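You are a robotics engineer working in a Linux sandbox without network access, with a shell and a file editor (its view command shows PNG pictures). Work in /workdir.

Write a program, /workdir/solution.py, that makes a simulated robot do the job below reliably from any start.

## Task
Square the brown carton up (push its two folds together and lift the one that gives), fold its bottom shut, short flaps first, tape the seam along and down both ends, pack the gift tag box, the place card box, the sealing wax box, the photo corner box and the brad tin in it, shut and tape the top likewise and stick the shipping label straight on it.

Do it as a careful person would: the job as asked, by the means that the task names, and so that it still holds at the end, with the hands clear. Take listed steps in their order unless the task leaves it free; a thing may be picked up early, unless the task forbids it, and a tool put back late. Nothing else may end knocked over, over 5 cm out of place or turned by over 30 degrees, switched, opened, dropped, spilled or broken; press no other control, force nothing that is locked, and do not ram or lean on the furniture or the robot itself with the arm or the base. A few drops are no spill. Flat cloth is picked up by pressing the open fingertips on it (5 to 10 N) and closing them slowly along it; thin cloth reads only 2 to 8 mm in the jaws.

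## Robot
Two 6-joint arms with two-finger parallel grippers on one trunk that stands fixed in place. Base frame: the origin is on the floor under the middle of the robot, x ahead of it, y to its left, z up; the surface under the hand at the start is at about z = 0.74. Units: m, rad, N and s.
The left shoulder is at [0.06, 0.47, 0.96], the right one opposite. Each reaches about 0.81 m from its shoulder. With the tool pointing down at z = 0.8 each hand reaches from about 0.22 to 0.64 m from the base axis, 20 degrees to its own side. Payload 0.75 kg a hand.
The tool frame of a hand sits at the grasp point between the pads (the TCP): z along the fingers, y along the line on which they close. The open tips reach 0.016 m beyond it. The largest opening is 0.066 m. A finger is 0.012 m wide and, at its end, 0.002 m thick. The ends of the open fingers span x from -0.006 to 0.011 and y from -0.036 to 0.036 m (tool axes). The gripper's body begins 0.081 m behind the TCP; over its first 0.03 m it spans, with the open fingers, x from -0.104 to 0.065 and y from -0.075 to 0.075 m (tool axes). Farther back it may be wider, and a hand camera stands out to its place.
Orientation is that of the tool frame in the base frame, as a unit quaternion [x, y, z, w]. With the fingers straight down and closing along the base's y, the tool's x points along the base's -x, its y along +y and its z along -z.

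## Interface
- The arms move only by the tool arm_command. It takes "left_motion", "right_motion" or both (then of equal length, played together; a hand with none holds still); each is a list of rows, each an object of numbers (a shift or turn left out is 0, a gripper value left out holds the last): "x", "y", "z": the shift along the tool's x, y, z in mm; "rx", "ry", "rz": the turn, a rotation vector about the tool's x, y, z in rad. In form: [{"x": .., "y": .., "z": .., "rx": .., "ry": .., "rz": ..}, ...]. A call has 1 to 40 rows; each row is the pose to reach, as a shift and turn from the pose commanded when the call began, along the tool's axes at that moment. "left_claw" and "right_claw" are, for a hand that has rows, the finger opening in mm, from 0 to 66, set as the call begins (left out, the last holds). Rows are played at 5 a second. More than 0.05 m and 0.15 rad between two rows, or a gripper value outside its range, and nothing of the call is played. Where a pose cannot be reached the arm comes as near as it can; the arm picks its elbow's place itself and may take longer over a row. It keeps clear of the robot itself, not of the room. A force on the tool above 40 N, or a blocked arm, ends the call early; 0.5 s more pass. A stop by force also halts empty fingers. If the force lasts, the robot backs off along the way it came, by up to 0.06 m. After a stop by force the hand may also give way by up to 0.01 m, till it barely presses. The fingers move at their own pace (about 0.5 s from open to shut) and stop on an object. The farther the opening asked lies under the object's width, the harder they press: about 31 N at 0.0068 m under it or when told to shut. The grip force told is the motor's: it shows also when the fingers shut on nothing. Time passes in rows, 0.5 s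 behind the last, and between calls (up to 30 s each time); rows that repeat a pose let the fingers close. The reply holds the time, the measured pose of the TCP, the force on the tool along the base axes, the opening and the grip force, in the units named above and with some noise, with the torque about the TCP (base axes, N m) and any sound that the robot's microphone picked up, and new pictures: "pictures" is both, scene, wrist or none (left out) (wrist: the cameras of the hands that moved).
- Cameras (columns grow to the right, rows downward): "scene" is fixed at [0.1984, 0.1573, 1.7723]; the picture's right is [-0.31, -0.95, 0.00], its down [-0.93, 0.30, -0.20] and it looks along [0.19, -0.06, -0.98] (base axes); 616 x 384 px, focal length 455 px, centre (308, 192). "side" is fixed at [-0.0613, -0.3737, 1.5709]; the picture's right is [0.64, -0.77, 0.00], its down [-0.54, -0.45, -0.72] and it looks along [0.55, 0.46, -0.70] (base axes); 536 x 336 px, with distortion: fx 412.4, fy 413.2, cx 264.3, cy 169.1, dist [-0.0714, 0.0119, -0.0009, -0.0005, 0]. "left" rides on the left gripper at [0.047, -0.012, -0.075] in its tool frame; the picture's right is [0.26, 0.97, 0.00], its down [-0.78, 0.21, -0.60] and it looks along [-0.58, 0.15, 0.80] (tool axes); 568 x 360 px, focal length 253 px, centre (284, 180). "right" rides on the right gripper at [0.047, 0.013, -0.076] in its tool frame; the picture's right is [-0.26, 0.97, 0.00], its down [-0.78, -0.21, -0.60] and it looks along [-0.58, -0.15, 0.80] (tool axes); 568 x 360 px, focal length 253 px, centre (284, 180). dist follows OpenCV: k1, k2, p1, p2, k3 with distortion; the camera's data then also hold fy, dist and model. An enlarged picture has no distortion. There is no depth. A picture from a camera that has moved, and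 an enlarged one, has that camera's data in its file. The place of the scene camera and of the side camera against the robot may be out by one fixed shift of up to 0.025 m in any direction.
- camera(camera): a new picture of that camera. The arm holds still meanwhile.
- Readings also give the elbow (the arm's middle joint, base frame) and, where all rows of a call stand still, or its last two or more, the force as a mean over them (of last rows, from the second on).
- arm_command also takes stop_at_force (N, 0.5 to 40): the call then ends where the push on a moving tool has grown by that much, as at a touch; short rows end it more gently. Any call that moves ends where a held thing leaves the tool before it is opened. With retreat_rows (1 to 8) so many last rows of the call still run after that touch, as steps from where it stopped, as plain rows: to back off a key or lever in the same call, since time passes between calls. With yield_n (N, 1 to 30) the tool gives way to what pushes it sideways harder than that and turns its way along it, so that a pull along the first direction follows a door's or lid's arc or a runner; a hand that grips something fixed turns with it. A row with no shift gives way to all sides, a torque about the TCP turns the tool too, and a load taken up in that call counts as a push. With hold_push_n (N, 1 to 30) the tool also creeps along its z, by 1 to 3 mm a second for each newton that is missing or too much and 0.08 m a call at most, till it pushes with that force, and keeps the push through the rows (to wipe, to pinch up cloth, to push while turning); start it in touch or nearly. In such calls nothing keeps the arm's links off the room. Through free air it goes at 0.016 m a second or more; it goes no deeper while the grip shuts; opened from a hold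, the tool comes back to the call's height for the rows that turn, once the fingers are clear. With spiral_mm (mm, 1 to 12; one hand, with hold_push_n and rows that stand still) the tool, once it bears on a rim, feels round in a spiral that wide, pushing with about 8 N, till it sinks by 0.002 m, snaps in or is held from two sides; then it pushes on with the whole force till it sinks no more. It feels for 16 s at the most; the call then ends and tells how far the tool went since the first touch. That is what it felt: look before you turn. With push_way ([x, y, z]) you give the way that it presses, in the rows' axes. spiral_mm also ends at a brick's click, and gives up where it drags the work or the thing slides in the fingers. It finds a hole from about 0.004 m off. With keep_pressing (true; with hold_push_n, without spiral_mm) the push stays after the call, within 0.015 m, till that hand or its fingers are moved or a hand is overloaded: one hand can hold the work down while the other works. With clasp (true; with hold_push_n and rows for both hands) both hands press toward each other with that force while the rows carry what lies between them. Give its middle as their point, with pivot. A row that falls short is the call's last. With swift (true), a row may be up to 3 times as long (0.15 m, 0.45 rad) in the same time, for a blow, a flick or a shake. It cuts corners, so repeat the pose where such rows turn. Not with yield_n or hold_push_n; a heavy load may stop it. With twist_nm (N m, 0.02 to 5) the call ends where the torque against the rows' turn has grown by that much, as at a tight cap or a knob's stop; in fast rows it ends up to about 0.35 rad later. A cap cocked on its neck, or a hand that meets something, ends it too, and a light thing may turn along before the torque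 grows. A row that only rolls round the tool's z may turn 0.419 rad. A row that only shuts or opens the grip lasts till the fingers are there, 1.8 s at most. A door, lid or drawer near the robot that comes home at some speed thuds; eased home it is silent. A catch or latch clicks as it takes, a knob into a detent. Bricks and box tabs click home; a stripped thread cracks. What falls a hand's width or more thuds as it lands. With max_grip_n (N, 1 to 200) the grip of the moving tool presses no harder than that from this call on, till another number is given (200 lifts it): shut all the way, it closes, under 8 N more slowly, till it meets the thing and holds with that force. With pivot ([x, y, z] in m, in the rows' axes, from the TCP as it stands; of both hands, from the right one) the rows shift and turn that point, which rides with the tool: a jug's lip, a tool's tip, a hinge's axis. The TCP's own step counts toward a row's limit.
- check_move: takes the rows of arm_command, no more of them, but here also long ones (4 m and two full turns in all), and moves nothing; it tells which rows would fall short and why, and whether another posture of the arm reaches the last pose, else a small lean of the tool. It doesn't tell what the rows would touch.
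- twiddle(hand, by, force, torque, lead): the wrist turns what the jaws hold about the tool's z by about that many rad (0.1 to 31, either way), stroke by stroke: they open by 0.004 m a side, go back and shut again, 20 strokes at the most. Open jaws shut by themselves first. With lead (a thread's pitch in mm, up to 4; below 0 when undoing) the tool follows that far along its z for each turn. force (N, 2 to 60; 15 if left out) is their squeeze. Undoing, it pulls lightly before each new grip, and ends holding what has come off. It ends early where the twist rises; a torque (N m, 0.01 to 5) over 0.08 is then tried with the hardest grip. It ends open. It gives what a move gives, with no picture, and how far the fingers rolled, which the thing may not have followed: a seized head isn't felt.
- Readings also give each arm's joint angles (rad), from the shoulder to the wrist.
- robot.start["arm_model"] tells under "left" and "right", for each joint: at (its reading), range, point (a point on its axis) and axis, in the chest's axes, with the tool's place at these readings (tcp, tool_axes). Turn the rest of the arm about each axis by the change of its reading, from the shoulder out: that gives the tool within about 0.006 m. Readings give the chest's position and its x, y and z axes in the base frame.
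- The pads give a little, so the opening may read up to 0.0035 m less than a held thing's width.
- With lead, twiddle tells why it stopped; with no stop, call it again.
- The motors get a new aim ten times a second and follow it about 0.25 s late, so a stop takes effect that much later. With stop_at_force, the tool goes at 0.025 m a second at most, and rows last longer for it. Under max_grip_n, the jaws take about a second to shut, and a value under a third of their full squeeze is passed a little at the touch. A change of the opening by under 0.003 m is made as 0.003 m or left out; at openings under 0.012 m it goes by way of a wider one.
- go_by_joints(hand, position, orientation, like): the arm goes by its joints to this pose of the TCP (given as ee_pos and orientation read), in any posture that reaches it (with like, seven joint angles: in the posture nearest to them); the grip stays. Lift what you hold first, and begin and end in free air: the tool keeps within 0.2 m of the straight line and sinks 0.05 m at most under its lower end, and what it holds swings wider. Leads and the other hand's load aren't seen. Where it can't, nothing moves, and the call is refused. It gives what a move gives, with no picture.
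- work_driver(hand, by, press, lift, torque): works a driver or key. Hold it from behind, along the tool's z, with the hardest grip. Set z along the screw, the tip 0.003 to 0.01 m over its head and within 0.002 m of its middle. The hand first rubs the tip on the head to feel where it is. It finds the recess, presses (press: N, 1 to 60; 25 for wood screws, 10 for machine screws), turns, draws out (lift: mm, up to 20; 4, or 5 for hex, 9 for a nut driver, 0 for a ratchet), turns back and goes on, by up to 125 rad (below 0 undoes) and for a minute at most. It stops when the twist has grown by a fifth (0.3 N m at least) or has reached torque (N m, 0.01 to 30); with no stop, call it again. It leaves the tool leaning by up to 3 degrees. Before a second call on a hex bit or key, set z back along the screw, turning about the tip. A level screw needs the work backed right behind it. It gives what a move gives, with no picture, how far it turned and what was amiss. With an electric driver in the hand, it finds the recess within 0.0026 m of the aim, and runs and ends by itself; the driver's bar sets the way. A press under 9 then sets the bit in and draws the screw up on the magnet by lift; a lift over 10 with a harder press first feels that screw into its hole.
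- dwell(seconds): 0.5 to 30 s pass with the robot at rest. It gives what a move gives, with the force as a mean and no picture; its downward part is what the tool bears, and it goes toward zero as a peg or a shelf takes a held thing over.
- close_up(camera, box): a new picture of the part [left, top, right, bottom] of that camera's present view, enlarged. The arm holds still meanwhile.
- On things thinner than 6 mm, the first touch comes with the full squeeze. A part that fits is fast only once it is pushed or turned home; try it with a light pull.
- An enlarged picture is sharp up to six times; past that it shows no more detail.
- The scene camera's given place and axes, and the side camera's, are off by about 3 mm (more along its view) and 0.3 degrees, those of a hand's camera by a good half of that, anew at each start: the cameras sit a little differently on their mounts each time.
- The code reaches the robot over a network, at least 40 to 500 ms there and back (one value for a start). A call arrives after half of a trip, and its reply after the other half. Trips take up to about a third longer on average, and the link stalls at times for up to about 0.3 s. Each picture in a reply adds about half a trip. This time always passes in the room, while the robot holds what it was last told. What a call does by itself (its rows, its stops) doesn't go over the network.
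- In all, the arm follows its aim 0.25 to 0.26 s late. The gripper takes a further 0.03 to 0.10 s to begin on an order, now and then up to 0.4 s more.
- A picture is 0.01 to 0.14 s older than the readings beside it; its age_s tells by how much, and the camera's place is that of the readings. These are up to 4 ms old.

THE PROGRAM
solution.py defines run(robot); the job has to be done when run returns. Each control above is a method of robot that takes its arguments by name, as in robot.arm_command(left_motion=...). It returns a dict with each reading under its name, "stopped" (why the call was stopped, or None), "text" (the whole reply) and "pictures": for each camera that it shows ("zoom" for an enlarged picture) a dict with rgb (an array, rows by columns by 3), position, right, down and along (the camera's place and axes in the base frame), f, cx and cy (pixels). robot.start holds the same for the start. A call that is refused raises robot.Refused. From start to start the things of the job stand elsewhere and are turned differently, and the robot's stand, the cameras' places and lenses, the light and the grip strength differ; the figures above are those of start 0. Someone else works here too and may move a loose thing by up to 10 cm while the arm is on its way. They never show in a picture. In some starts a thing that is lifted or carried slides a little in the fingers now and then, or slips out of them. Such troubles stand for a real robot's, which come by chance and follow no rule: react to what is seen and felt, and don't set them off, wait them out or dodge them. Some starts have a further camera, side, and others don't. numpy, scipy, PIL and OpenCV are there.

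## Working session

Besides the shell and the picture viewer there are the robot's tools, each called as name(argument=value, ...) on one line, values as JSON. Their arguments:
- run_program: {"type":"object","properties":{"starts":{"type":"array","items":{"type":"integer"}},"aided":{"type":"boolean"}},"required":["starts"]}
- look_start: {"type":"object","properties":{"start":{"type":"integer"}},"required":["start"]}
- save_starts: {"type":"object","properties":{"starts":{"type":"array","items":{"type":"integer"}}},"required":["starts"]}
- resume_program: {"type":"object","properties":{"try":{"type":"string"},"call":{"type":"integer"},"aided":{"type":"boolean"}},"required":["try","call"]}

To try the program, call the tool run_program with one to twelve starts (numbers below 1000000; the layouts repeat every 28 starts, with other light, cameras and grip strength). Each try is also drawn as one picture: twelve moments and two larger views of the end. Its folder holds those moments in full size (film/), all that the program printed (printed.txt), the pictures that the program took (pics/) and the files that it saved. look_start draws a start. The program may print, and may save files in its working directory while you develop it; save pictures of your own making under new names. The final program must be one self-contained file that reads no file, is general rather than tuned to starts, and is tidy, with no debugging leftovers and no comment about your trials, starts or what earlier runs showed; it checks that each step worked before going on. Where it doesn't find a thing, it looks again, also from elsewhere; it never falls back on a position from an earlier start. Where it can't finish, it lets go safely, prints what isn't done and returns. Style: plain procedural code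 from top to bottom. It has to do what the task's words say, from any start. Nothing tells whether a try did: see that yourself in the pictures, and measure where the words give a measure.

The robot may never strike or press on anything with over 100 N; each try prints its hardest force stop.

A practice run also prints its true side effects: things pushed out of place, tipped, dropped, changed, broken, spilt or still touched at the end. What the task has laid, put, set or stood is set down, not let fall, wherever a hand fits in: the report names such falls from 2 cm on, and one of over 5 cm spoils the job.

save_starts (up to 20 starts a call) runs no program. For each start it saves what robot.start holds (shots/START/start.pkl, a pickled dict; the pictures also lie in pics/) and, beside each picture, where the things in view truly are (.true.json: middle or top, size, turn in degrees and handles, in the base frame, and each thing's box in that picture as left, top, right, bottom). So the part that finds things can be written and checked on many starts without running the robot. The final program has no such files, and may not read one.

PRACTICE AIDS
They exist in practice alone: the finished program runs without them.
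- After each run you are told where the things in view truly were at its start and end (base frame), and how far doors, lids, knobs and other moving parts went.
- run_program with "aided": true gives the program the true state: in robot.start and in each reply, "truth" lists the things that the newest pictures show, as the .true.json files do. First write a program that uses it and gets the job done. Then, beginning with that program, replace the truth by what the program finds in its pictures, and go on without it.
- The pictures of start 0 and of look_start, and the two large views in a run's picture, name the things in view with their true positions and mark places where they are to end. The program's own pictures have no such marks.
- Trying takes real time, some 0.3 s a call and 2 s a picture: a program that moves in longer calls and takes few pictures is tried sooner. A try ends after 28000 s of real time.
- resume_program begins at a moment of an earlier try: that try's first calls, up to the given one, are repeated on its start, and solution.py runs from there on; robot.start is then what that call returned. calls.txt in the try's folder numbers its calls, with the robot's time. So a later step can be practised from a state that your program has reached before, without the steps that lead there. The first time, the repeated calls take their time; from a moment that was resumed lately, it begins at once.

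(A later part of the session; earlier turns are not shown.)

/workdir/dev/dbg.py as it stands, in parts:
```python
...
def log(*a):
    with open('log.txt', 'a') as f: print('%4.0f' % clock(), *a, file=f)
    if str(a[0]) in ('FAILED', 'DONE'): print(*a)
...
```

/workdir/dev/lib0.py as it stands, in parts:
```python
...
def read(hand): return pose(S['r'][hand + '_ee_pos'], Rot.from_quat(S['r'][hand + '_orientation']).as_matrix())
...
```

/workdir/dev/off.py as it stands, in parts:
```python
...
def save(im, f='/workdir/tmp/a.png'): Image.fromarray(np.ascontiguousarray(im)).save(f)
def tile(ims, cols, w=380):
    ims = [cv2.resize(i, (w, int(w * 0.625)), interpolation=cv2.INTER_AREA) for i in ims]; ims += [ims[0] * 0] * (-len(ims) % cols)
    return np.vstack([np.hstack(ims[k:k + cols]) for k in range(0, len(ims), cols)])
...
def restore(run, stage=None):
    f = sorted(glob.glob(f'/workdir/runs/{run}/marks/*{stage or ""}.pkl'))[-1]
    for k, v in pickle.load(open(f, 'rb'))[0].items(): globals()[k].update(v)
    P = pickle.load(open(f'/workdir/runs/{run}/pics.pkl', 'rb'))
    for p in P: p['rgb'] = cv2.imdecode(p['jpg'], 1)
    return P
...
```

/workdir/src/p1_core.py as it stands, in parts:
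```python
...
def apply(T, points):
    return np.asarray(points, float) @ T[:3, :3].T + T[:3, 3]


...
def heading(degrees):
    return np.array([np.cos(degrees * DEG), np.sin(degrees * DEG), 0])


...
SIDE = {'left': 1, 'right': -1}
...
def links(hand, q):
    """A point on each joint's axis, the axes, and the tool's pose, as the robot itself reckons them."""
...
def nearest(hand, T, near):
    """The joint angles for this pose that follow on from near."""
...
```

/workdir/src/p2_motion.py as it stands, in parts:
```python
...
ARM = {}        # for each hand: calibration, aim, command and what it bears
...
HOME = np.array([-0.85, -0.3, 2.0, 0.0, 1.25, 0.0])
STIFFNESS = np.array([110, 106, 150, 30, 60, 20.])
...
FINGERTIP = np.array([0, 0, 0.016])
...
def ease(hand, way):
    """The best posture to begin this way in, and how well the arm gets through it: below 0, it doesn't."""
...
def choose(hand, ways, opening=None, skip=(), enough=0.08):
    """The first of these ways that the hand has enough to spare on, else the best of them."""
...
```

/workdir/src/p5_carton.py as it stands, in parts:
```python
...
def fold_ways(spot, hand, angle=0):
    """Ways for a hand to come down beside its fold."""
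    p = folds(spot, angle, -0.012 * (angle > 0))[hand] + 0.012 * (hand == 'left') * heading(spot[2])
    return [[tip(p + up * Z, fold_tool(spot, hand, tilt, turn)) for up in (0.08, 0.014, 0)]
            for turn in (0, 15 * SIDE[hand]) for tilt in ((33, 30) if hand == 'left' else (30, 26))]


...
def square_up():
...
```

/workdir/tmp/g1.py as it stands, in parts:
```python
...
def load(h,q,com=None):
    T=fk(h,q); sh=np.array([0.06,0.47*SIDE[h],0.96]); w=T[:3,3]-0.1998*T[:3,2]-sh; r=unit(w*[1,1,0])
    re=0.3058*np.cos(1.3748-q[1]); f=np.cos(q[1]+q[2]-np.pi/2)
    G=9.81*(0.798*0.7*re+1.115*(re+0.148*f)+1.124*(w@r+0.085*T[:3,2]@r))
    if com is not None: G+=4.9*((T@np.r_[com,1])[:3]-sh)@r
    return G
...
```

```bash
cd /workdir; ./lg 113_start8 "offsets" 150 | head -24; awk '$1>75 && $1<150' runs/113_start8/moves.txt | cut -c1-110 | head -48
```

```text
  64 offsets [ 0.7 -0.2 -0.4 -1.9 -1.8 -1.1] [-0.9 -0.4 -0.2  3.  -0.1 -1.2] mat [0.54  0.103]
  64 MARK look_round call 43 real 35
  64 carton 19 flat [486 116] 90.5 [90  0  0  0  0] m0.97 d [-14  13] 
  64 MARK square_up call 49 real 42
  76 carton 20 flat [486 116] 90.5 [90  0  0  0  0] m0.57 d [0 0] 
  84 carton 21 flat [403 117] 81.5 [90  0  0  0  0] m0.52 d [3 2] 
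  89 carton 22 flat [403 116] 81.5 [90  0  0  0  0] m0.83 d [ 0 -1] 
 124 carton 23 flat [395  85] 85.7 [90  0  0  0  0] m0.86 d [ -8 -30] 
 133 carton 24 flat [395  87] 85.7 [90  0  0  0  0] m0.49 d [0 1] 
 140 carton 25 flat [401 118] 81.5 [90  0  0  0  0] m0.51 d [2 3] 
 145 carton 26 flat [401 118] 81.7 [90  0  0  0  0] m0.83 d [0 1] 
 181 carton 27 flat [398  81] 87.7 [90  0  0  0  0] m0.86 d [ -3 -37] 
 189 carton 28 flat [398  81] 87.7 [90  0  0  0  0] m0.49 d [0 0] 
 196 carton 29 flat [403 118] 80.7 [90  0  0  0  0] m0.53 d [3 3] 
 202 carton 30 flat [403 119] 80.7 [90  0  0  0  0] m0.84 d [0 1] 
 235 carton 31 flat [398  96] 85.2 [90  0  0  0  0] m0.86 d [ -5 -23] 
 242 carton 32 flat [399  96] 85.2 [90  0  0  0  0] m0.84 d [0 1] 
 278 carton 33 flat [374  55] 99.2 [90  0  0  0  0] m0.80 d [-25 -41] 
 278 carton 34 flat [374  54] 99.0 [90  0  0  0  0] m0.80 d [ 1 -1] 
 288 carton 35 flat [374  54] 99.0 [90  0  0  0  0] m0.44 d [ 0 -1] 
 296 carton 36 flat [403 118] 82.7 [90  0  0  0  0] m0.53 d [4 3] 
 301 carton 37 flat [404 118] 82.7 [90  0  0  0  0] m0.84 d [1 0] 
 337 carton 38 flat [401  83] 87.7 [90  0  0  0  0] m0.86 d [ -3 -36] 
 345 carton 39 flat [401  83] 88.2 [90  0  0  0  0] m0.49 d [0 0] 
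  76.3 52 l [486 186 817] err [ 0.6 -1.2 -0.9] push [0. 0. 0.] F [-9.  9.  2.] w0.0
  76.3 52 r [487  46 817] err [ 0.2  0.2 -0.7] push [0. 0. 0.] F [-5. -6.  2.] w0.0
  77.8 54 l [486 186 769] err [-1.5  0.5 -0.6] push [0. 0. 0.] F [ 4. -2.  4.] w0.0
  77.8 54 r [487  46 769] err [ 0.5 -2.1 -1.8] push [0. 0. 0.] F [4. 4. 4.] w0.0
  78.9 55 l [486 186 757] err [-4.6  4.1 -3.2] push [-0. -0. -6.] F [-4.  3. 22.] w0.0
  78.9 55 r [487  46 757] err [-2.2 -3.  -2. ] push [-0. -0. -6.] F [ -8. -12.  23.] w0.0
  81.2 56 l [407 185 757] err [ 1.7  2.9 -2.5] push [-0. -0. -6.] F [11. -7.  2.] w0.0
  81.2 56 r [392  45 757] err [ 6.1 -6.1 -1.3] push [-0. -0. -6.] F [12. 13.  5.] w0.0
  82.1 57 l [406 182 757] err [ 2.7  6.6 -3. ] push [-0. -0. -6.] F [6. 0. 4.] w0.0
  82.1 57 r [386  51 757] err [ 12.1 -12.   -1. ] push [-0. -0. -6.] F [ -4. -19.  15.] w0.0
  83.5 58 l [406 182 837] err [ 1.4 -0.5  1.6] push [0. 0. 0.] F [-2.  3. -8.] w0.0
  83.5 58 r [386  51 837] err [-1.   1.  -1.6] push [0. 0. 0.] F [-1. -1. -6.] w0.0
  88.9 62 l [406 310 822] err [-1.1  0.1 -1. ] push [0. 0. 0.] F [ 1. -1.  3.] w0.0
  88.9 62 r [349 -69 829] err [0.8 0.2 0.8] push [0. 0. 0.] F [ 8.  9. -4.] w0.0
  91.2 64 l [406 310 756] err [3.3 0.7 0.4] push [0. 0. 0.] F [ 4. -1.  4.] w0.0
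  91.2 64 r [349 -69 763] err [-0.2 -0.9 -1.6] push [0. 0. 0.] F [-2. -1.  4.] w0.0
  92.4 65 l [406 310 742] err [4.4 1.  3.4] push [0. 0. 0.] F [-0. -0.  4.] w0.0
  92.4 65 r [349 -69 750] err [ 0.4 -1.1  1.6] push [0. 0. 0.] F [-3. -3.  5.] w0.0
  93.2 66 l [406 310 742] err [2.4 1.3 0.1] push [0. 0. 0.] F [-3.  1.  4.] w0.0
  93.2 66 r [349 -69 750] err [ 1.4 -0.2  1.7] push [0. 0. 0.] F [ 0. -0.  5.] w0.0
  94.1 67 r [349 -69 750] err [ 1.  -1.  -1.2] push [0. 0. 0.] F [-3. -3.  3.] w0.0
  95.8 68 l [402 295 743] err [ 1.6  1.9 -1.7] push [0. 0. 0.] F [10.  1. -4.] w0.0
  97.2 69 l [396 286 745] err [ 8.3 13.5  0.8] push [0. 0. 0.] F [13. 14. -6.] w0.0
  97.2 69 r [345 -54 753] err [  5.5 -14.1  -7.7] push [0. 0. 0.] F [-10. -26.   6.] w0.0
  98.5 70 l [403 297 743] err [0.3 1.5 0.4] push [0. 0. 0.] F [-10.   4.   6.] w0.0
  98.5 70 r [349 -67 750] err [ 0.1 -2.  -3.1] push [0. 0. 0.] F [ 8.  7. -8.] w0.0
 100.2 71 r [349 -72 767] err [ 0.5 -1.4 -0.4] push [0. 0. 0.] F [ 5.  7. -8.] w0.0
 101.4 72 r [349 -69 753] err [4.3 0.5 3.8] push [0. 0. 0.] F [-6. -7.  5.] w0.0
 102.3 73 r [349 -69 753] err [4.2 2.1 2.3] push [0. 0. 0.] F [-0. -2.  6.] w0.0
 103.2 74 r [349 -69 753] err [4.5 2.3 1.2] push [0. 0. 0.] F [-4. -3.  6.] w0.0
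 104.1 75 r [349 -69 753] err [4.6 1.9 0.4] push [0. 0. 0.] F [-6. -5.  7.] w0.0
 105.7 76 l [396 286 745] err [ 1.2 -0.2  0.4] push [0. 0. 0.] F [10. -1. -8.] w0.0
 105.7 76 r [345 -54 756] err [ 0.3 -1.  -3.6] push [0. 0. 0.] F [-6. -9.  4.] w0.0
 106.9 77 l [403 297 743] err [ 0.1 -1.1 -0.4] push [0. 0. 0.] F [-10.   0.   4.] w0.0
 106.9 77 r [349 -67 753] err [-0.9 -1.5 -4.2] push [0. 0. 0.] F [ 8.  9. -6.] w0.0
 108.6 78 r [349 -72 764] err [-0.7 -1.7 -4.3] push [0. 0. 0.] F [ 6.  8. -8.] w0.0
 109.8 79 r [349 -69 750] err [ 1.8 -1.2 -0.9] push [0. 0. 0.] F [-6. -8.  7.] w0.0
 111.3 80 l [396 286 745] err [ 0.2 -0.8 -0.6] push [0. 0. 0.] F [10. -1. -7.] w0.0
 111.3 80 r [345 -54 753] err [ 1.   0.  -1.2] push [0. 0. 0.] F [ -7. -10.   4.] w0.0
 113.7 81 l [400 291 744] err [-2.1  0.3 -1.4] push [0. 0. 0.] F [-10.   0.   4.] w0.0
 113.7 81 r [349 -47 808] err [ 0.1 -1.3 -1.4] push [0. 0. 0.] F [-2. -2. -6.] w0.0
 116.0 82 l [401 293 744] err [-2.   0.1 -1.5] push [0. 0. 0.] F [-10.   1.   5.] w0.0
 116.0 82 r [347 -63 751] err [ 0.  -0.8 -1.4] push [0. 0. 0.] F [2. 4. 5.] w0.0
 117.3 83 l [410 306 741] err [-2.  -0.8 -0.1] push [0. 0. 0.] F [-10.   0.   6.] w0.0
 117.3 83 r [352 -78 748] err [1.7 1.1 0.7] push [0. 0. 0.] F [ 7.  9. -4.] w0.0
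 119.7 84 l [412 321 827] err [ 0.5  2.3 -0.7] push [0. 0. 0.] F [-3. -0. -6.] w0.0
 119.7 84 r [350 -91 835] err [ 2.3 -0.6 -1.8] push [0. 0. 0.] F [-1. -1. -8.] w0.0
 132.6 91 l [400 155 817] err [ 0.8 -0.6 -0.5] push [0. 0. 0.] F [-5.  6.  3.] w0.0
```

```bash
cd /workdir; python3 - <<'EOF'
exec(open('/workdir/dev/off.py').read())
P=restore('113_start8','turn_round'); Q=restore('113_start9','turn_round')
save(tile([P[i]['rgb'] for i in (154,155)]+[Q[i]['rgb'] for i in (57,58,106,136)],3,520))
EOF
```

```text
(no output)
```

View /workdir/tmp/a.png

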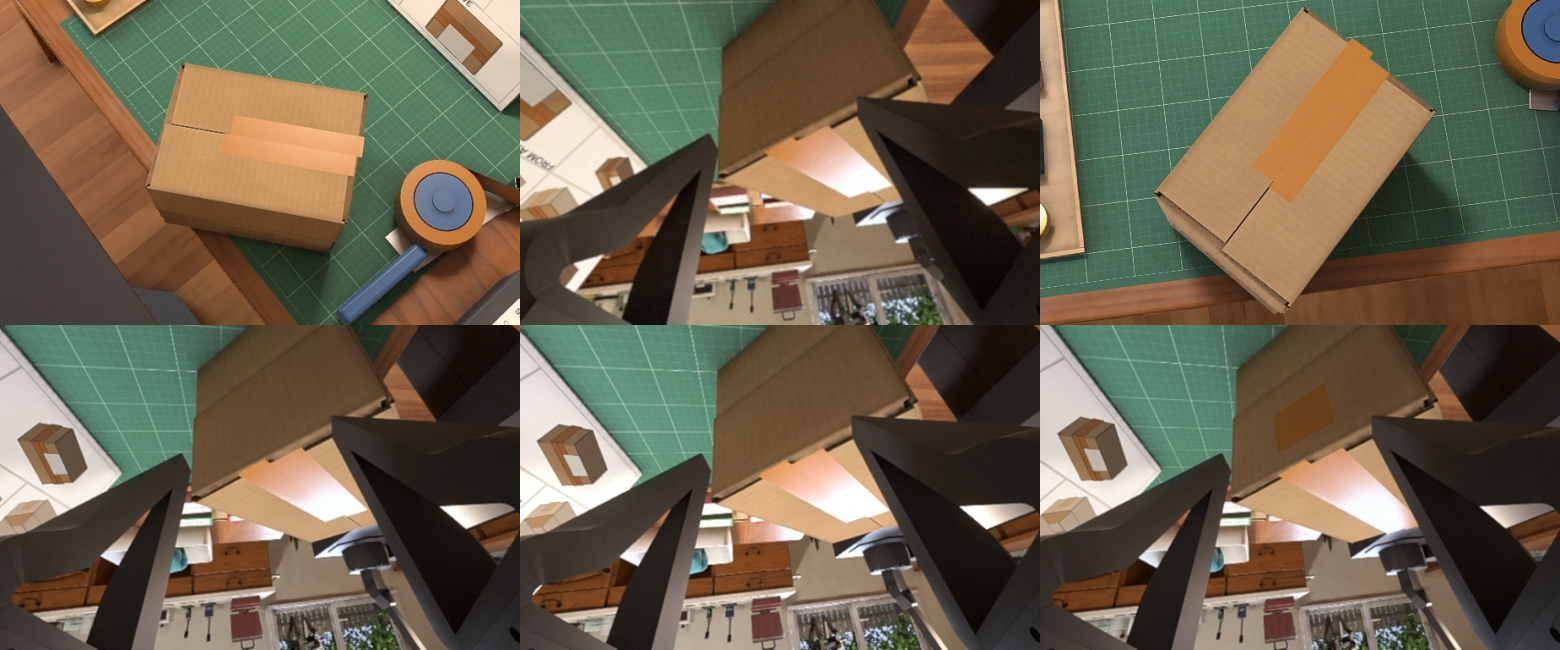

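```bash
cd /workdir; cat > tmp/w1.py <<'EOF'
import sys,glob,re,numpy as np,pickle
np.set_printoptions(precision=1,suppress=True,linewidth=200)
for d in sorted(glob.glob(f'/workdir/runs/{sys.argv[1]}*'), key=lambda d:int(d.split('start')[-1])):
    L=open(d+'/log.txt').read().split('\n'); M=open(d+'/moves.txt').read().split('\n')
    rows=[]
    for l in M:
        m=re.match(r'\s*([\d.]+) (\d+) r \[([^\]]*)\] err \[([^\]]*)\] push \[([^\]]*)\] F \[([^\]]*)\]',l)
        if m: rows.append((float(m[1]),)+tuple(np.array(m[k].split(),float) for k in (3,4,5,6)))
    n=0
    for i,r in enumerate(rows):
        if abs(np.linalg.norm(r[3][:2])-2.9)<0.4 and np.linalg.norm(rows[i-1][3])==0:
            t=r[0]; c=[l for l in L if ' carton ' in l and int(l.split()[0])<=t][-1]; m=re.search(r'\[ *(-?\d+) +(-?\d+)\] ([\d.]+)',c); th=np.radians(float(m[3])); a=np.array([np.cos(th),np.sin(th),0])
            g=[l for l in L if ' grip ' in l and int(l.split()[0])<=t+0.5][-1]; w=[l for l in L if 'taped right' in l and int(l.split()[0])>t][:1]
            s=re.findall(r'\[([^\]]*)\]',g); s=[np.array(v.split(),float) for v in s]
            if n<int(sys.argv[2]): print(d.split('start')[-1], m[1],m[2],m[3][:3], re.search(r'F\d+',g)[0], 'true seat',s[2][[0,2,3]],'true-est',(s[3]-s[1]).astype(int),'err a',np.array([rows[k][2]@a for k in range(i-1,i+4)]),'z',np.array([rows[k][2][2] for k in (i-1,i+2,i+3)]), w[0][w[0].index('['):] if w else '')
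            n+=1
EOF
python3 tmp/w1.py 113 4
```

```text
1 386 -38 133 F27 true seat [1.8 4.2 1. ] true-est [ 1 -4 -1] err a [-0.6  2.3  2.8  3.5 13.6] z [1.3 1.5 1.6] [1. 1.]
1 387 -34 141 F27 true seat [0.5 4.1 1.8] true-est [ 2 -3  0] err a [-0.3  1.8  2.8  3.7 12.8] z [-0.2 -1.8 -0.5] [1. 1.]
1 383 6 137 F28 true seat [-2.9  0.5  1.4] true-est [ 2 -3  1] err a [-0.3  0.   0.2  0.8 15.3] z [-1.5  2.  -2.9] [1. 1.]
1 385 2 138 F27 true seat [-4.3  3.4  1.7] true-est [ 3 -1 -1] err a [-1.4 -0.1  0.7  1.2 14.6] z [-0.6  0.6 -2.4] [1. 1.]
3 366 36 130 F28 true seat [1.5 2.9 3.1] true-est [ 2 -2 -1] err a [ 0.7  1.7  3.2  5.  16.5] z [ 0.9  2.8 -0.6] [1. 1.]
3 360 46 137 F33 true seat [ 2.  10.   1.9] true-est [ 1 -1  0] err a [-0.5  3.2  4.5  4.9 13.5] z [-1.2  0.8  1.4] [1. 1.]
3 360 31 137 F33 true seat [-0.3  2.5  2.1] true-est [ 0 -2 -3] err a [ 1.9  0.5  0.6  1.3 15.9] z [-1.   0.4 -3. ] [1. 1.]
3 359 32 142 F33 true seat [-0.8  6.4  2.7] true-est [ 0 -2 -2] err a [-1.   0.1 -0.5  0.6 16.3] z [-0.8 -0.7 -5.4] [1. 1.]
4 394 -44 134 F21 true seat [ 0.9  5.7 -3.7] true-est [ 3  1 -5] err a [-0.4  1.6  3.8  5.7 13. ] z [ 0.6  0.6 -0.6] [1. 1.]
4 389 -34 140 F21 true seat [ 0.1  5.5 -2.6] true-est [ 3 -1 -5] err a [-0.5  1.7  2.8  4.  13.2] z [-0.7  0.3 -0.8] [1. 1.]
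4 389 -23 136 F21 true seat [ 0.3  4.8 -3.4] true-est [ 1  2 -4] err a [ 0.9  2.1  2.7  4.1 16.8] z [ 4.4  3.5 -0.6] [1. 1.]
4 394 -25 136 F22 true seat [-0.5  4.9 -3.6] true-est [ 2  2 -5] err a [-0.7  1.1  1.1  2.8 14.5] z [1.6 3.4 0. ] [1. 1.]
6 410 -31 131 F33 true seat [-0.3  0.9 -1.5] true-est [1 0 0] err a [ 0.5  3.8  4.5  6.7 15.6] z [2.4 2.5 3. ] [1. 1.]
6 411 -32 137 F33 true seat [ 0.6 -0.9 -2. ] true-est [ 0 -1  0] err a [ 1.   3.5  5.4  6.7 13.7] z [0.8 6.  6.6] [1. 1.]
7 388 -41 135 F33 true seat [-0.3 -2.3  2.5] true-est [-1 -5  1] err a [ 0.2  3.3  4.8  6.2 15.2] z [-0.6 -0.3 -3.7] [1. 1.]
7 388 -35 141 F32 true seat [ 0.9 -1.3  3.6] true-est [ 0 -5  1] err a [-1.6  4.3  4.5  6.1 14.2] z [-0.5 -3.9 -4.9] [1. 1.]
7 387 -27 135 F33 true seat [-0.2 -1.4  3. ] true-est [ 0 -6  1] err a [-0.7  2.3  2.4  2.5 14.6] z [ 0.6 -1.  -3.6] [1. 1.]
7 392 -30 134 F33 true seat [-0.6  6.2  3.4] true-est [-1 -4  1] err a [-0.1  2.3  2.9  2.9 15.4] z [-1.3 -1.  -1.9] [1. 1.]
8 393 34 130 F33 true seat [-0.2  3.  -3.9] true-est [3 2 1] err a [-1.2  5.4  6.3  9.1 14.5] z [-2.6 -7.6 -4.6] [0. 0.]
8 394 31 130 F34 true seat [ 0.   2.7 -4.1] true-est [ 2  1 -2] err a [-1.   6.5  8.3 10.5 15.8] z [0.8 3.3 3.4] [0. 0.]
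8 394 30 130 F33 true seat [ 0.   4.  -3.8] true-est [ 1  1 -3] err a [-0.8  7.3  8.4 11.  16.4] z [ 0.1 -0.9  0.3] [0. 0.]
8 390 26 136 F33 true seat [ 0.9  4.5 -3. ] true-est [ 1  3 -4] err a [ 0.1  9.3 10.7 12.8 16.1] z [1.8 1.  2. ] [0. 0.]
9 395 -31 135 F33 true seat [ 4.9  7.1 -0.2] true-est [-1 -1  0] err a [ 0.5  5.5  6.6  8.  13.6] z [ 0.9 -1.4 -0.1] [0. 0.]
9 393 -32 135 F33 true seat [-0.7  2.   0.5] true-est [ 0  0 -2] err a [-0.3  4.9  6.1  7.6 14.3] z [ 1.  -0.3  0.2] [0. 0.]
9 393 -32 135 F33 true seat [-0.4  3.   0.2] true-est [ 0 -1  0] err a [-0.1  5.   7.3  8.4 14.4] z [-1.5 -1.7  0.2] [0. 0.]
9 403 -32 136 F33 true seat [0.8 1.1 0.3] true-est [ 0 -2 -1] err a [ 1.   3.8  4.4  5.7 15.5] z [-1.  -1.4 -1.5] [0.429 0.429]
11 382 -23 136 F33 true seat [5.1 6.8 0.9] true-est [ 0 -5  1] err a [ 0.7  2.2  3.2  5.5 15.2] z [ 0.4 -2.  -0.8] [1. 1.]
11 379 -24 143 F33 true seat [-0.  -0.7  0.3] true-est [0 0 0] err a [ 0.2  2.2  2.7  4.4 15.2] z [0.4 2.5 0.5] [0.857 1.   ]
11 386 -15 135 F33 true seat [-0.   0.2  0.7] true-est [-1 -1 -1] err a [-0.6  2.2  2.   3.2 15.5] z [ 0.2 -1.8 -2.3] [1. 1.]
11 392 -16 139 F33 true seat [0.4 1.6 0.4] true-est [ 0 -2  0] err a [-1.1  1.7  1.5  1.6 14.7] z [1.4 3.  1. ] [1. 1.]
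12 388 -37 135 F32 true seat [ 0.  -0.6  1.6] true-est [ 1 -3  1] err a [ 0.8  0.9  3.7  4.  12.9] z [0.3 2.2 0.9] [1. 1.]
12 392 -37 138 F32 true seat [1.7 0.9 1.7] true-est [ 0 -3 -1] err a [ 0.6  1.2  1.7  2.9 13.3] z [-4.  -3.4 -2.9] [1. 1.]
12 384 -26 136 F32 true seat [-0.8 -1.2  1.9] true-est [ 0 -3  1] err a [ 1.   1.3  1.1  1.5 13.9] z [1.9 1.9 0.2] [1. 1.]
12 392 -27 142 F32 true seat [-1.1 -1.5  2. ] true-est [ 0 -1  1] err a [ 0.4 -0.8 -0.7  0.6 17.1] z [ 0.6  0.2 -3.7] [1. 1.]
14 362 42 132 F32 true seat [ 0.1 -4.4  5.8] true-est [ -3 -11   5] err a [-0.8  1.   1.9  3.7 13.3] z [-0.8 -6.2 -4.7] [1. 1.]
14 362 46 136 F33 true seat [ 0.9 -4.9  5.4] true-est [ -3 -10   4] err a [ 1.4  1.5  2.7  4.  14.5] z [-1.2  2.9  1.4] [1. 1.]
14 365 29 138 F33 true seat [-0.8 -4.4  5.4] true-est [-4 -6  4] err a [-0.2  0.1  1.2  1.9 14.9] z [-0.7 -0.4 -2.8] [1. 1.]
14 377 45 140 F33 true seat [-1.  -4.1  5.1] true-est [-4 -6  5] err a [ 0.3 -1.   0.1  0.3 17.1] z [2.  4.  0.2] [1. 1.]
15 374 37 130 F21 true seat [ 1.2 -0.2 -2.9] true-est [ 0  2 -1] err a [-0.4  3.7  3.5  5.5 14.2] z [-1.  -3.4 -2.2] [1. 1.]
15 369 40 137 F21 true seat [ 0.4 -0.1 -3.8] true-est [ 0 -1  0] err a [-0.5  1.8  3.2  3.1 14.8] z [-0.6 -2.1 -1.7] [1. 1.]
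15 377 -3 138 F21 true seat [ 0.6  0.8 -3.9] true-est [1 1 1] err a [ 0.5  0.1  0.5  3.  15.8] z [ 1.2  1.5 -2. ] [1. 1.]
15 384 2 139 F21 true seat [ 0.   1.8 -3.3] true-est [1 0 0] err a [ 1.2  2.4  2.4  3.1 16.2] z [-0.7  4.1 -1.1] [1. 1.]
```

```bash
cd /workdir; python3 tmp/w1.py 113_start8 12 | tail -7 | cut -c1-150; python3 tmp/w1.py 113_start9 12 | tail -3| cut -c1-150; cat > tmp/q4.py <<'EOF'
exec(open('/workdir/dev/off.py').read())
END={1:(379,13),3:(352,46),4:(384,-17),7:(393,-27),8:(390,56),9:(405,15),11:(386,-5),12:(391,-26),14:(380,47),15:(379,4)}
LAB={1:(352,-470),3:(397,-362),4:(345,-457),6:(439,-502),7:(360,-463),8:(464,-325),9:(456,-488),10:(566,-380),11:(369,-461),12:(341,-435),14:(448,-367),15:(365,-387)}
TIN={1:(330,239),3:(332,342),4:(330,300),6:(388,236),7:(285,242),8:(380,400),9:(389,243),10:(425,328),11:(494,352),12:(329,283),14:(330,350),15:(327,344)}
for k in LAB:
    f=sorted(glob.glob(f'/workdir/runs/113_start{k}/marks/*.pkl')); A=pickle.load(open(f[1],'rb'))[0]; B=pickle.load(open(f[-1],'rb'))[0]
    C=A['CAMERA']['scene']; W=C['whole']
    print(k,'carton',np.round(B['SPOT']['carton'][:2]*1000-END[k]) if k in END else None,'label',np.round(A['SPOT']['label'][:2]*1000-LAB[k]),'tin',np.round(A['SPOT']['brad tin'][:2]*1000-TIN[k]),'cam',np.round(W['pose'][:3,3],2),'shift',np.round((W['pose']-W['told'])[:3,3]*1000),'f%.0f'%W['f'],'mounts',*[np.round((apply(A['MOUNT'][h],[0.4,0,0.85])-[0.4,0,0.85])*1000) for h in SIDE])
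EOF
python3 tmp/q4.py
```

```text
8 392 25 135 F30 true seat [ 0.1  6.3 -3. ] true-est [ 2  3 -5] err a [ 0.4  8.6  9.5 11.  16.5] z [-1.3 -2.8 -2.9] [0. 0.]
8 402 37 135 F34 true seat [-1.   3.2 -2.9] true-est [ 2  3 -3] err a [-1.   2.7  2.7  3.5 18. ] z [ 0.1 -0.  -1.5] [1. 1.]
8 403 37 135 F32 true seat [-0.3  2.4 -3.2] true-est [ 1  3 -6] err a [-0.5  3.   3.   3.3 17.4] z [-1.1 -2.8 -5.4] [1. 1.]
8 403 37 135 F33 true seat [-2.8  4.9 -3.4] true-est [ 1  5 -3] err a [-0.6  5.   4.9  5.3 18. ] z [0.2 1.5 1. ] [1. 1.]
8 409 42 138 F33 true seat [ 0.3  6.2 -2.8] true-est [ 1  1 -4] err a [ 0.8  2.8  2.8  4.1 16.7] z [-0.3  4.6  3.2] [1. 1.]
8 409 42 137 F33 true seat [-1.9  4.2 -2.8] true-est [ 1  3 -3] err a [-0.2  2.4  3.7  4.2 17.9] z [ 0.1 -1.5 -3.1] [1. 1.]
8 409 42 137 F33 true seat [-0.3  6.7 -2.7] true-est [ 0  3 -5] err a [ 0.4  3.4  3.8  4.1 19.4] z [ 1.1 -1.  -0.8] [1. 1.]
9 404 -33 137 F33 true seat [-0.9  2.6  0.1] true-est [ 1 -3 -1] err a [-1.3  3.   5.1  5.3 14.6] z [ 0.4 -0.4 -1.5] [1. 1.]
9 413 5 134 F33 true seat [-0.1  1.6  0.4] true-est [ 0 -2 -1] err a [ 0.9  3.9  3.9  4.  15.7] z [-0.6 -0.9 -2.2] [1. 1.]
9 414 7 136 F33 true seat [ 0.7  1.9 -0.1] true-est [ 0 -2  0] err a [-1.   1.6  2.1  2.1 16.4] z [ 0.2 -0.6 -3.6] [1. 1.]
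1 carton [ 3. -4.] label [ 2. -1.] tin [ 4. -1.] cam [0.22 0.07 1.77] shift [-3.  9. -2.] f399 mounts [-2.  1.  4.] [ 1. -1. -1.]
3 carton [ 1. -5.] label [ 1. -3.] tin [ 4. -5.] cam [-0.01  0.12  2.09] shift [-13.  -5.  -5.] f528 mounts [-3. -2. -1.] [ 3.  2. -0.]
4 carton [ 8. -3.] label [8. 1.] tin [ 8. -0.] cam [0.22 0.12 1.78] shift [15. 12. -6.] f399 mounts [-0.  1. -2.] [ 0. -1. -1.]
6 carton None label [3. 1.] tin [3. 1.] cam [ 0.34 -0.37  1.76] shift [-5.  2. -9.] f309 mounts [ 7.  1. -2.] [-7. -1.  0.]
7 carton [-1. -3.] label [-0. -3.] tin [-1. -2.] cam [ 0.32 -0.    2.15] shift [  2. -10.  -8.] f468 mounts [2. 2. 4.] [-2. -2.  2.]
8 carton [8. 0.] label [6. 2.] tin [6. 2.] cam [ 0.21 -0.17  1.72] shift [15. 10. -7.] f357 mounts [-3.  1. -4.] [ 3. -2. -1.]
9 carton [ 3. -2.] label [ 2. -1.] tin [ 5. -1.] cam [0.22 0.04 1.79] shift [-6. 11. -7.] f463 mounts [-3.  0. -2.] [ 3. -0.  1.]
10 carton None label [ 5. -2.] tin [ 4. -2.] cam [ 0.29 -0.05  1.78] shift [ 19.  -2. -10.] f489 mounts [-4.  1.  0.] [ 4. -0. -2.]
11 carton [ 3. -2.] label [1. 1.] tin [ 1. -3.] cam [0.25 0.2  1.8 ] shift [-13.  -4.  -5.] f280 mounts [-1.  0. -1.] [ 1. -0.  2.]
12 carton [ 0. -2.] label [-0. -0.] tin [ 2. -0.] cam [0.25 0.01 1.78] shift [ 7. -2. -6.] f484 mounts [-1. -1. -0.] [ 1.  1. -1.]
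14 carton [-4. -1.] label [-6. -0.] tin [-3.  1.] cam [0.15 0.27 1.73] shift [-10.   7.  -2.] f411 mounts [0. 1. 1.] [-0. -1.  1.]
15 carton [ 4. -0.] label [4. 3.] tin [7. 1.] cam [0.15 0.14 1.79] shift [-2. -0. -3.] f478 mounts [ 1.  0. -2.] [-1. -0. -0.]
```

```bash
cd /workdir; cat > tmp/q5.py <<'EOF'
exec(open('/workdir/dev/off.py').read())
import re
np.set_printoptions(precision=1,suppress=True)
for d in sorted(glob.glob(f'/workdir/runs/{sys.argv[1]}*'), key=lambda d:int(d.split('start')[-1])):
    for k,v in pickle.load(open(glob.glob(d+'/marks/*square_up.pkl')[0],'rb'))[0].items(): globals()[k].update(v)
    L=open(d+'/log.txt').read().split('\n'); rows=[]
    tend=min([int(l.split()[0]) for l in L if 'MARK stand_on' in l]+[1e9])
    for l in open(d+'/moves.txt'):
        m=re.match(r'\s*([\d.]+) (\d+) (.) \[([^\]]*)\] err \[([^\]]*)\]',l)
        if m and float(m[1])<tend: rows.append((float(m[1]),int(m[2]),m[3],np.array(m[4].split(),float),np.array(m[5].split(),float)))
    n=0; last=0
    for i,r in enumerate(rows[:-1]):
        if r[2]=='l' and abs(r[3][2]-745.3)<0.9 and rows[i+1][1]==r[1] and abs(rows[i-1][3][2]-743.3)<0.9 and rows[i-1][2]=='l' and rows[i-2][2]!='x':
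            R=rows[i+1]; prev=[q for q in rows[:i] if q[2]=='r'][-1]
            c=[l for l in L if ' carton ' in l and int(l.split()[0])<=r[0]][-1]; m=re.search(r'\[ *(-?\d+) +(-?\d+)\] ([\d.]+)',c); spot=np.array([float(m[1])/1000,float(m[2])/1000,float(m[3])]); a=heading(spot[2])
            after=[l for l in L if ' carton ' in l and int(l.split()[0])>r[0]][0]
            out=[]
            for hand in SIDE:
                ARM[hand]['q']=HOME.copy(); way=choose(hand, fold_ways(spot, hand), 0, ('table', 'carton'), 0.04); q=nearest(hand,way[-1],ease(hand,way)[1])
                pts,ax,T=links(hand,q); J=np.cross(ax,apply(T,FINGERTIP)-pts).T; C=J@np.diag(1/STIFFNESS)@J.T; v=C@(SIDE[hand]*a)*18000
                out.append(np.array([v@a,v@heading(spot[2]-90),v[2]]))
            n+=1
            if n<=int(sys.argv[2]): print(d.split('start')[-1],'%3.0f'%r[0],m[1],m[2],m[3],'Rz %.1f>%.1f'%(prev[3][2]+prev[4][2],R[3][2]+R[4][2]),'Lz %.1f'%(r[3][2]+r[4][2]),'errL',np.array([r[4]@a,r[4]@heading(spot[2]-90),r[4][2]]),'errR',np.array([R[4]@a,R[4]@heading(spot[2]-90),R[4][2]]),'model',*out, 'OK' if 'lying' in after else 'no')
EOF
python3 tmp/q5.py 113 5
```

```text
1 111 404 -40 100.3 Rz 750.4>752.7 Lz 740.1 errL [10.   7.7 -4.9] errR [-16.9   6.5  -0.3] model [ 31.1   1.4 -24.1] [-35.2   6.8  -9.5] no
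1 166 405 -45 102.0 Rz 750.4>752.4 Lz 742.5 errL [ 9.4  7.9 -2.5] errR [-19.9   7.8  -0.6] model [ 31.7   1.4 -25.3] [-35.2   9.   -7.7] no
1 222 405 -46 101.8 Rz 751.2>752.7 Lz 740.2 errL [10.3  7.  -4.8] errR [-19.6   5.9  -1.3] model [ 31.6   1.4 -25.2] [-35.    9.   -7.7] no
1 277 404 -43 101.3 Rz 749.6>749.4 Lz 739.8 errL [10.3  7.  -5.2] errR [-19.    6.8  -1.6] model [ 31.5   1.4 -24.8] [-34.6   8.9  -8.1] no
1 360 403 -39 100.3 Rz 749.8>751.6 Lz 742.4 errL [10.1  6.9 -2.6] errR [-16.3   5.5  -1.4] model [ 31.1   1.3 -24. ] [-35.1   6.8  -9.6] OK
3 125 380 75 93.4 Rz 750.4>750.0 Lz 741.9 errL [11.2  7.9 -3.1] errR [-17.5  12.   -3. ] model [ 24.4   1.5 -12.4] [-32.1   6.5 -19.6] OK
4 119 390 4 91.2 Rz 750.4>748.8 Lz 741.6 errL [11.1  7.3 -3.4] errR [-15.7   8.2  -4.2] model [ 28.5   3.  -16.4] [-29.8   2.3 -15.8] OK
6 119 392 -48 101.0 Rz 749.6>752.8 Lz 742.1 errL [ 9.8  6.5 -2.9] errR [-16.8   6.7  -0.2] model [ 32.1   1.2 -25.5] [-35.1   6.7  -8.8] no
6 180 390 -49 100.0 Rz 749.0>751.7 Lz 740.4 errL [10.1  6.5 -4.6] errR [-16.4   5.6  -1.3] model [ 31.8   1.2 -25. ] [-33.9   6.5  -9.1] no
6 238 391 -49 102.5 Rz 750.7>751.5 Lz 742.0 errL [ 9.6  6.4 -3. ] errR [-16.7   5.5  -2.5] model [ 33.    1.1 -26.5] [-36.3   6.8  -8.3] OK
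7 101 379 -30 94.7 Rz 748.8>749.0 Lz 740.6 errL [11.2  6.9 -4.4] errR [-15.5   7.8  -4. ] model [ 30.    1.1 -21. ] [-28.9   4.3 -12.2] OK
8  97 403 116 81.5 Rz 748.8>745.3 Lz 745.8 errL [14.6  6.2  0.8] errR [-13.1   7.5  -7.7] model [32.5  7.  -5.8] [-33.2  -0.4 -28.5] no
8 154 401 118 81.7 Rz 748.3>746.5 Lz 743.9 errL [15.2  6.  -1.1] errR [-12.2   6.1  -6.5] model [32.   7.  -5.7] [-33.3  -0.4 -28.6] no
8 209 403 119 80.7 Rz 750.0>746.9 Lz 746.3 errL [14.4  6.3  1.3] errR [-12.9   6.9  -7.1] model [33.2  7.1 -5.4] [-33.4  -0.8 -29.2] no
8 250 399 96 85.2 Rz 748.3>745.4 Lz 744.2 errL [14.1  6.3 -0.8] errR [-13.8   8.   -5.6] model [29.1  6.6 -8. ] [-31.    3.  -24.5] no
8 309 404 118 82.7 Rz 750.1>745.8 Lz 745.9 errL [14.4  7.   0.9] errR [-13.8   6.8  -7.2] model [31.6  7.  -6.1] [-33.4   0.5 -28.1] no
9 104 407 -55 90.8 Rz 750.4>751.0 Lz 740.2 errL [13.3  7.  -4.8] errR [-13.5   6.2  -2. ] model [ 31.8   5.6 -20. ] [-28.4   2.9 -12. ] OK
10 117 449 32 95.6 Rz 749.9>748.6 Lz 742.0 errL [10.2  8.9 -3. ] errR [-17.1   6.3  -4.4] model [ 30.2   4.5 -16.3] [-39.8   9.1 -15.9] OK
11 119 360 3 98.8 Rz 749.6>748.4 Lz 741.3 errL [10.8  6.8 -3.7] errR [-15.9   5.6  -4.6] model [ 30.1  -2.  -20.7] [-30.7   3.7 -12.8] OK
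12 124 392 -19 95.2 Rz 750.8>749.9 Lz 739.5 errL [12.5  5.7 -5.5] errR [-15.4   7.5  -3.1] model [ 29.4   1.6 -20. ] [-30.6   5.1 -12.5] OK
14 147 377 68 95.3 Rz 750.2>748.7 Lz 741.8 errL [10.5  7.5 -3.2] errR [-17.3   8.6  -4.3] model [ 24.8  -0.4 -14. ] [-32.8   7.2 -18.4] OK
15  92 385 55 93.8 Rz 749.9>750.4 Lz 742.5 errL [12.   8.2 -2.5] errR [-17.1  11.7  -2.6] model [ 25.6   0.9 -14.2] [-32.    4.3 -18.3] OK
```

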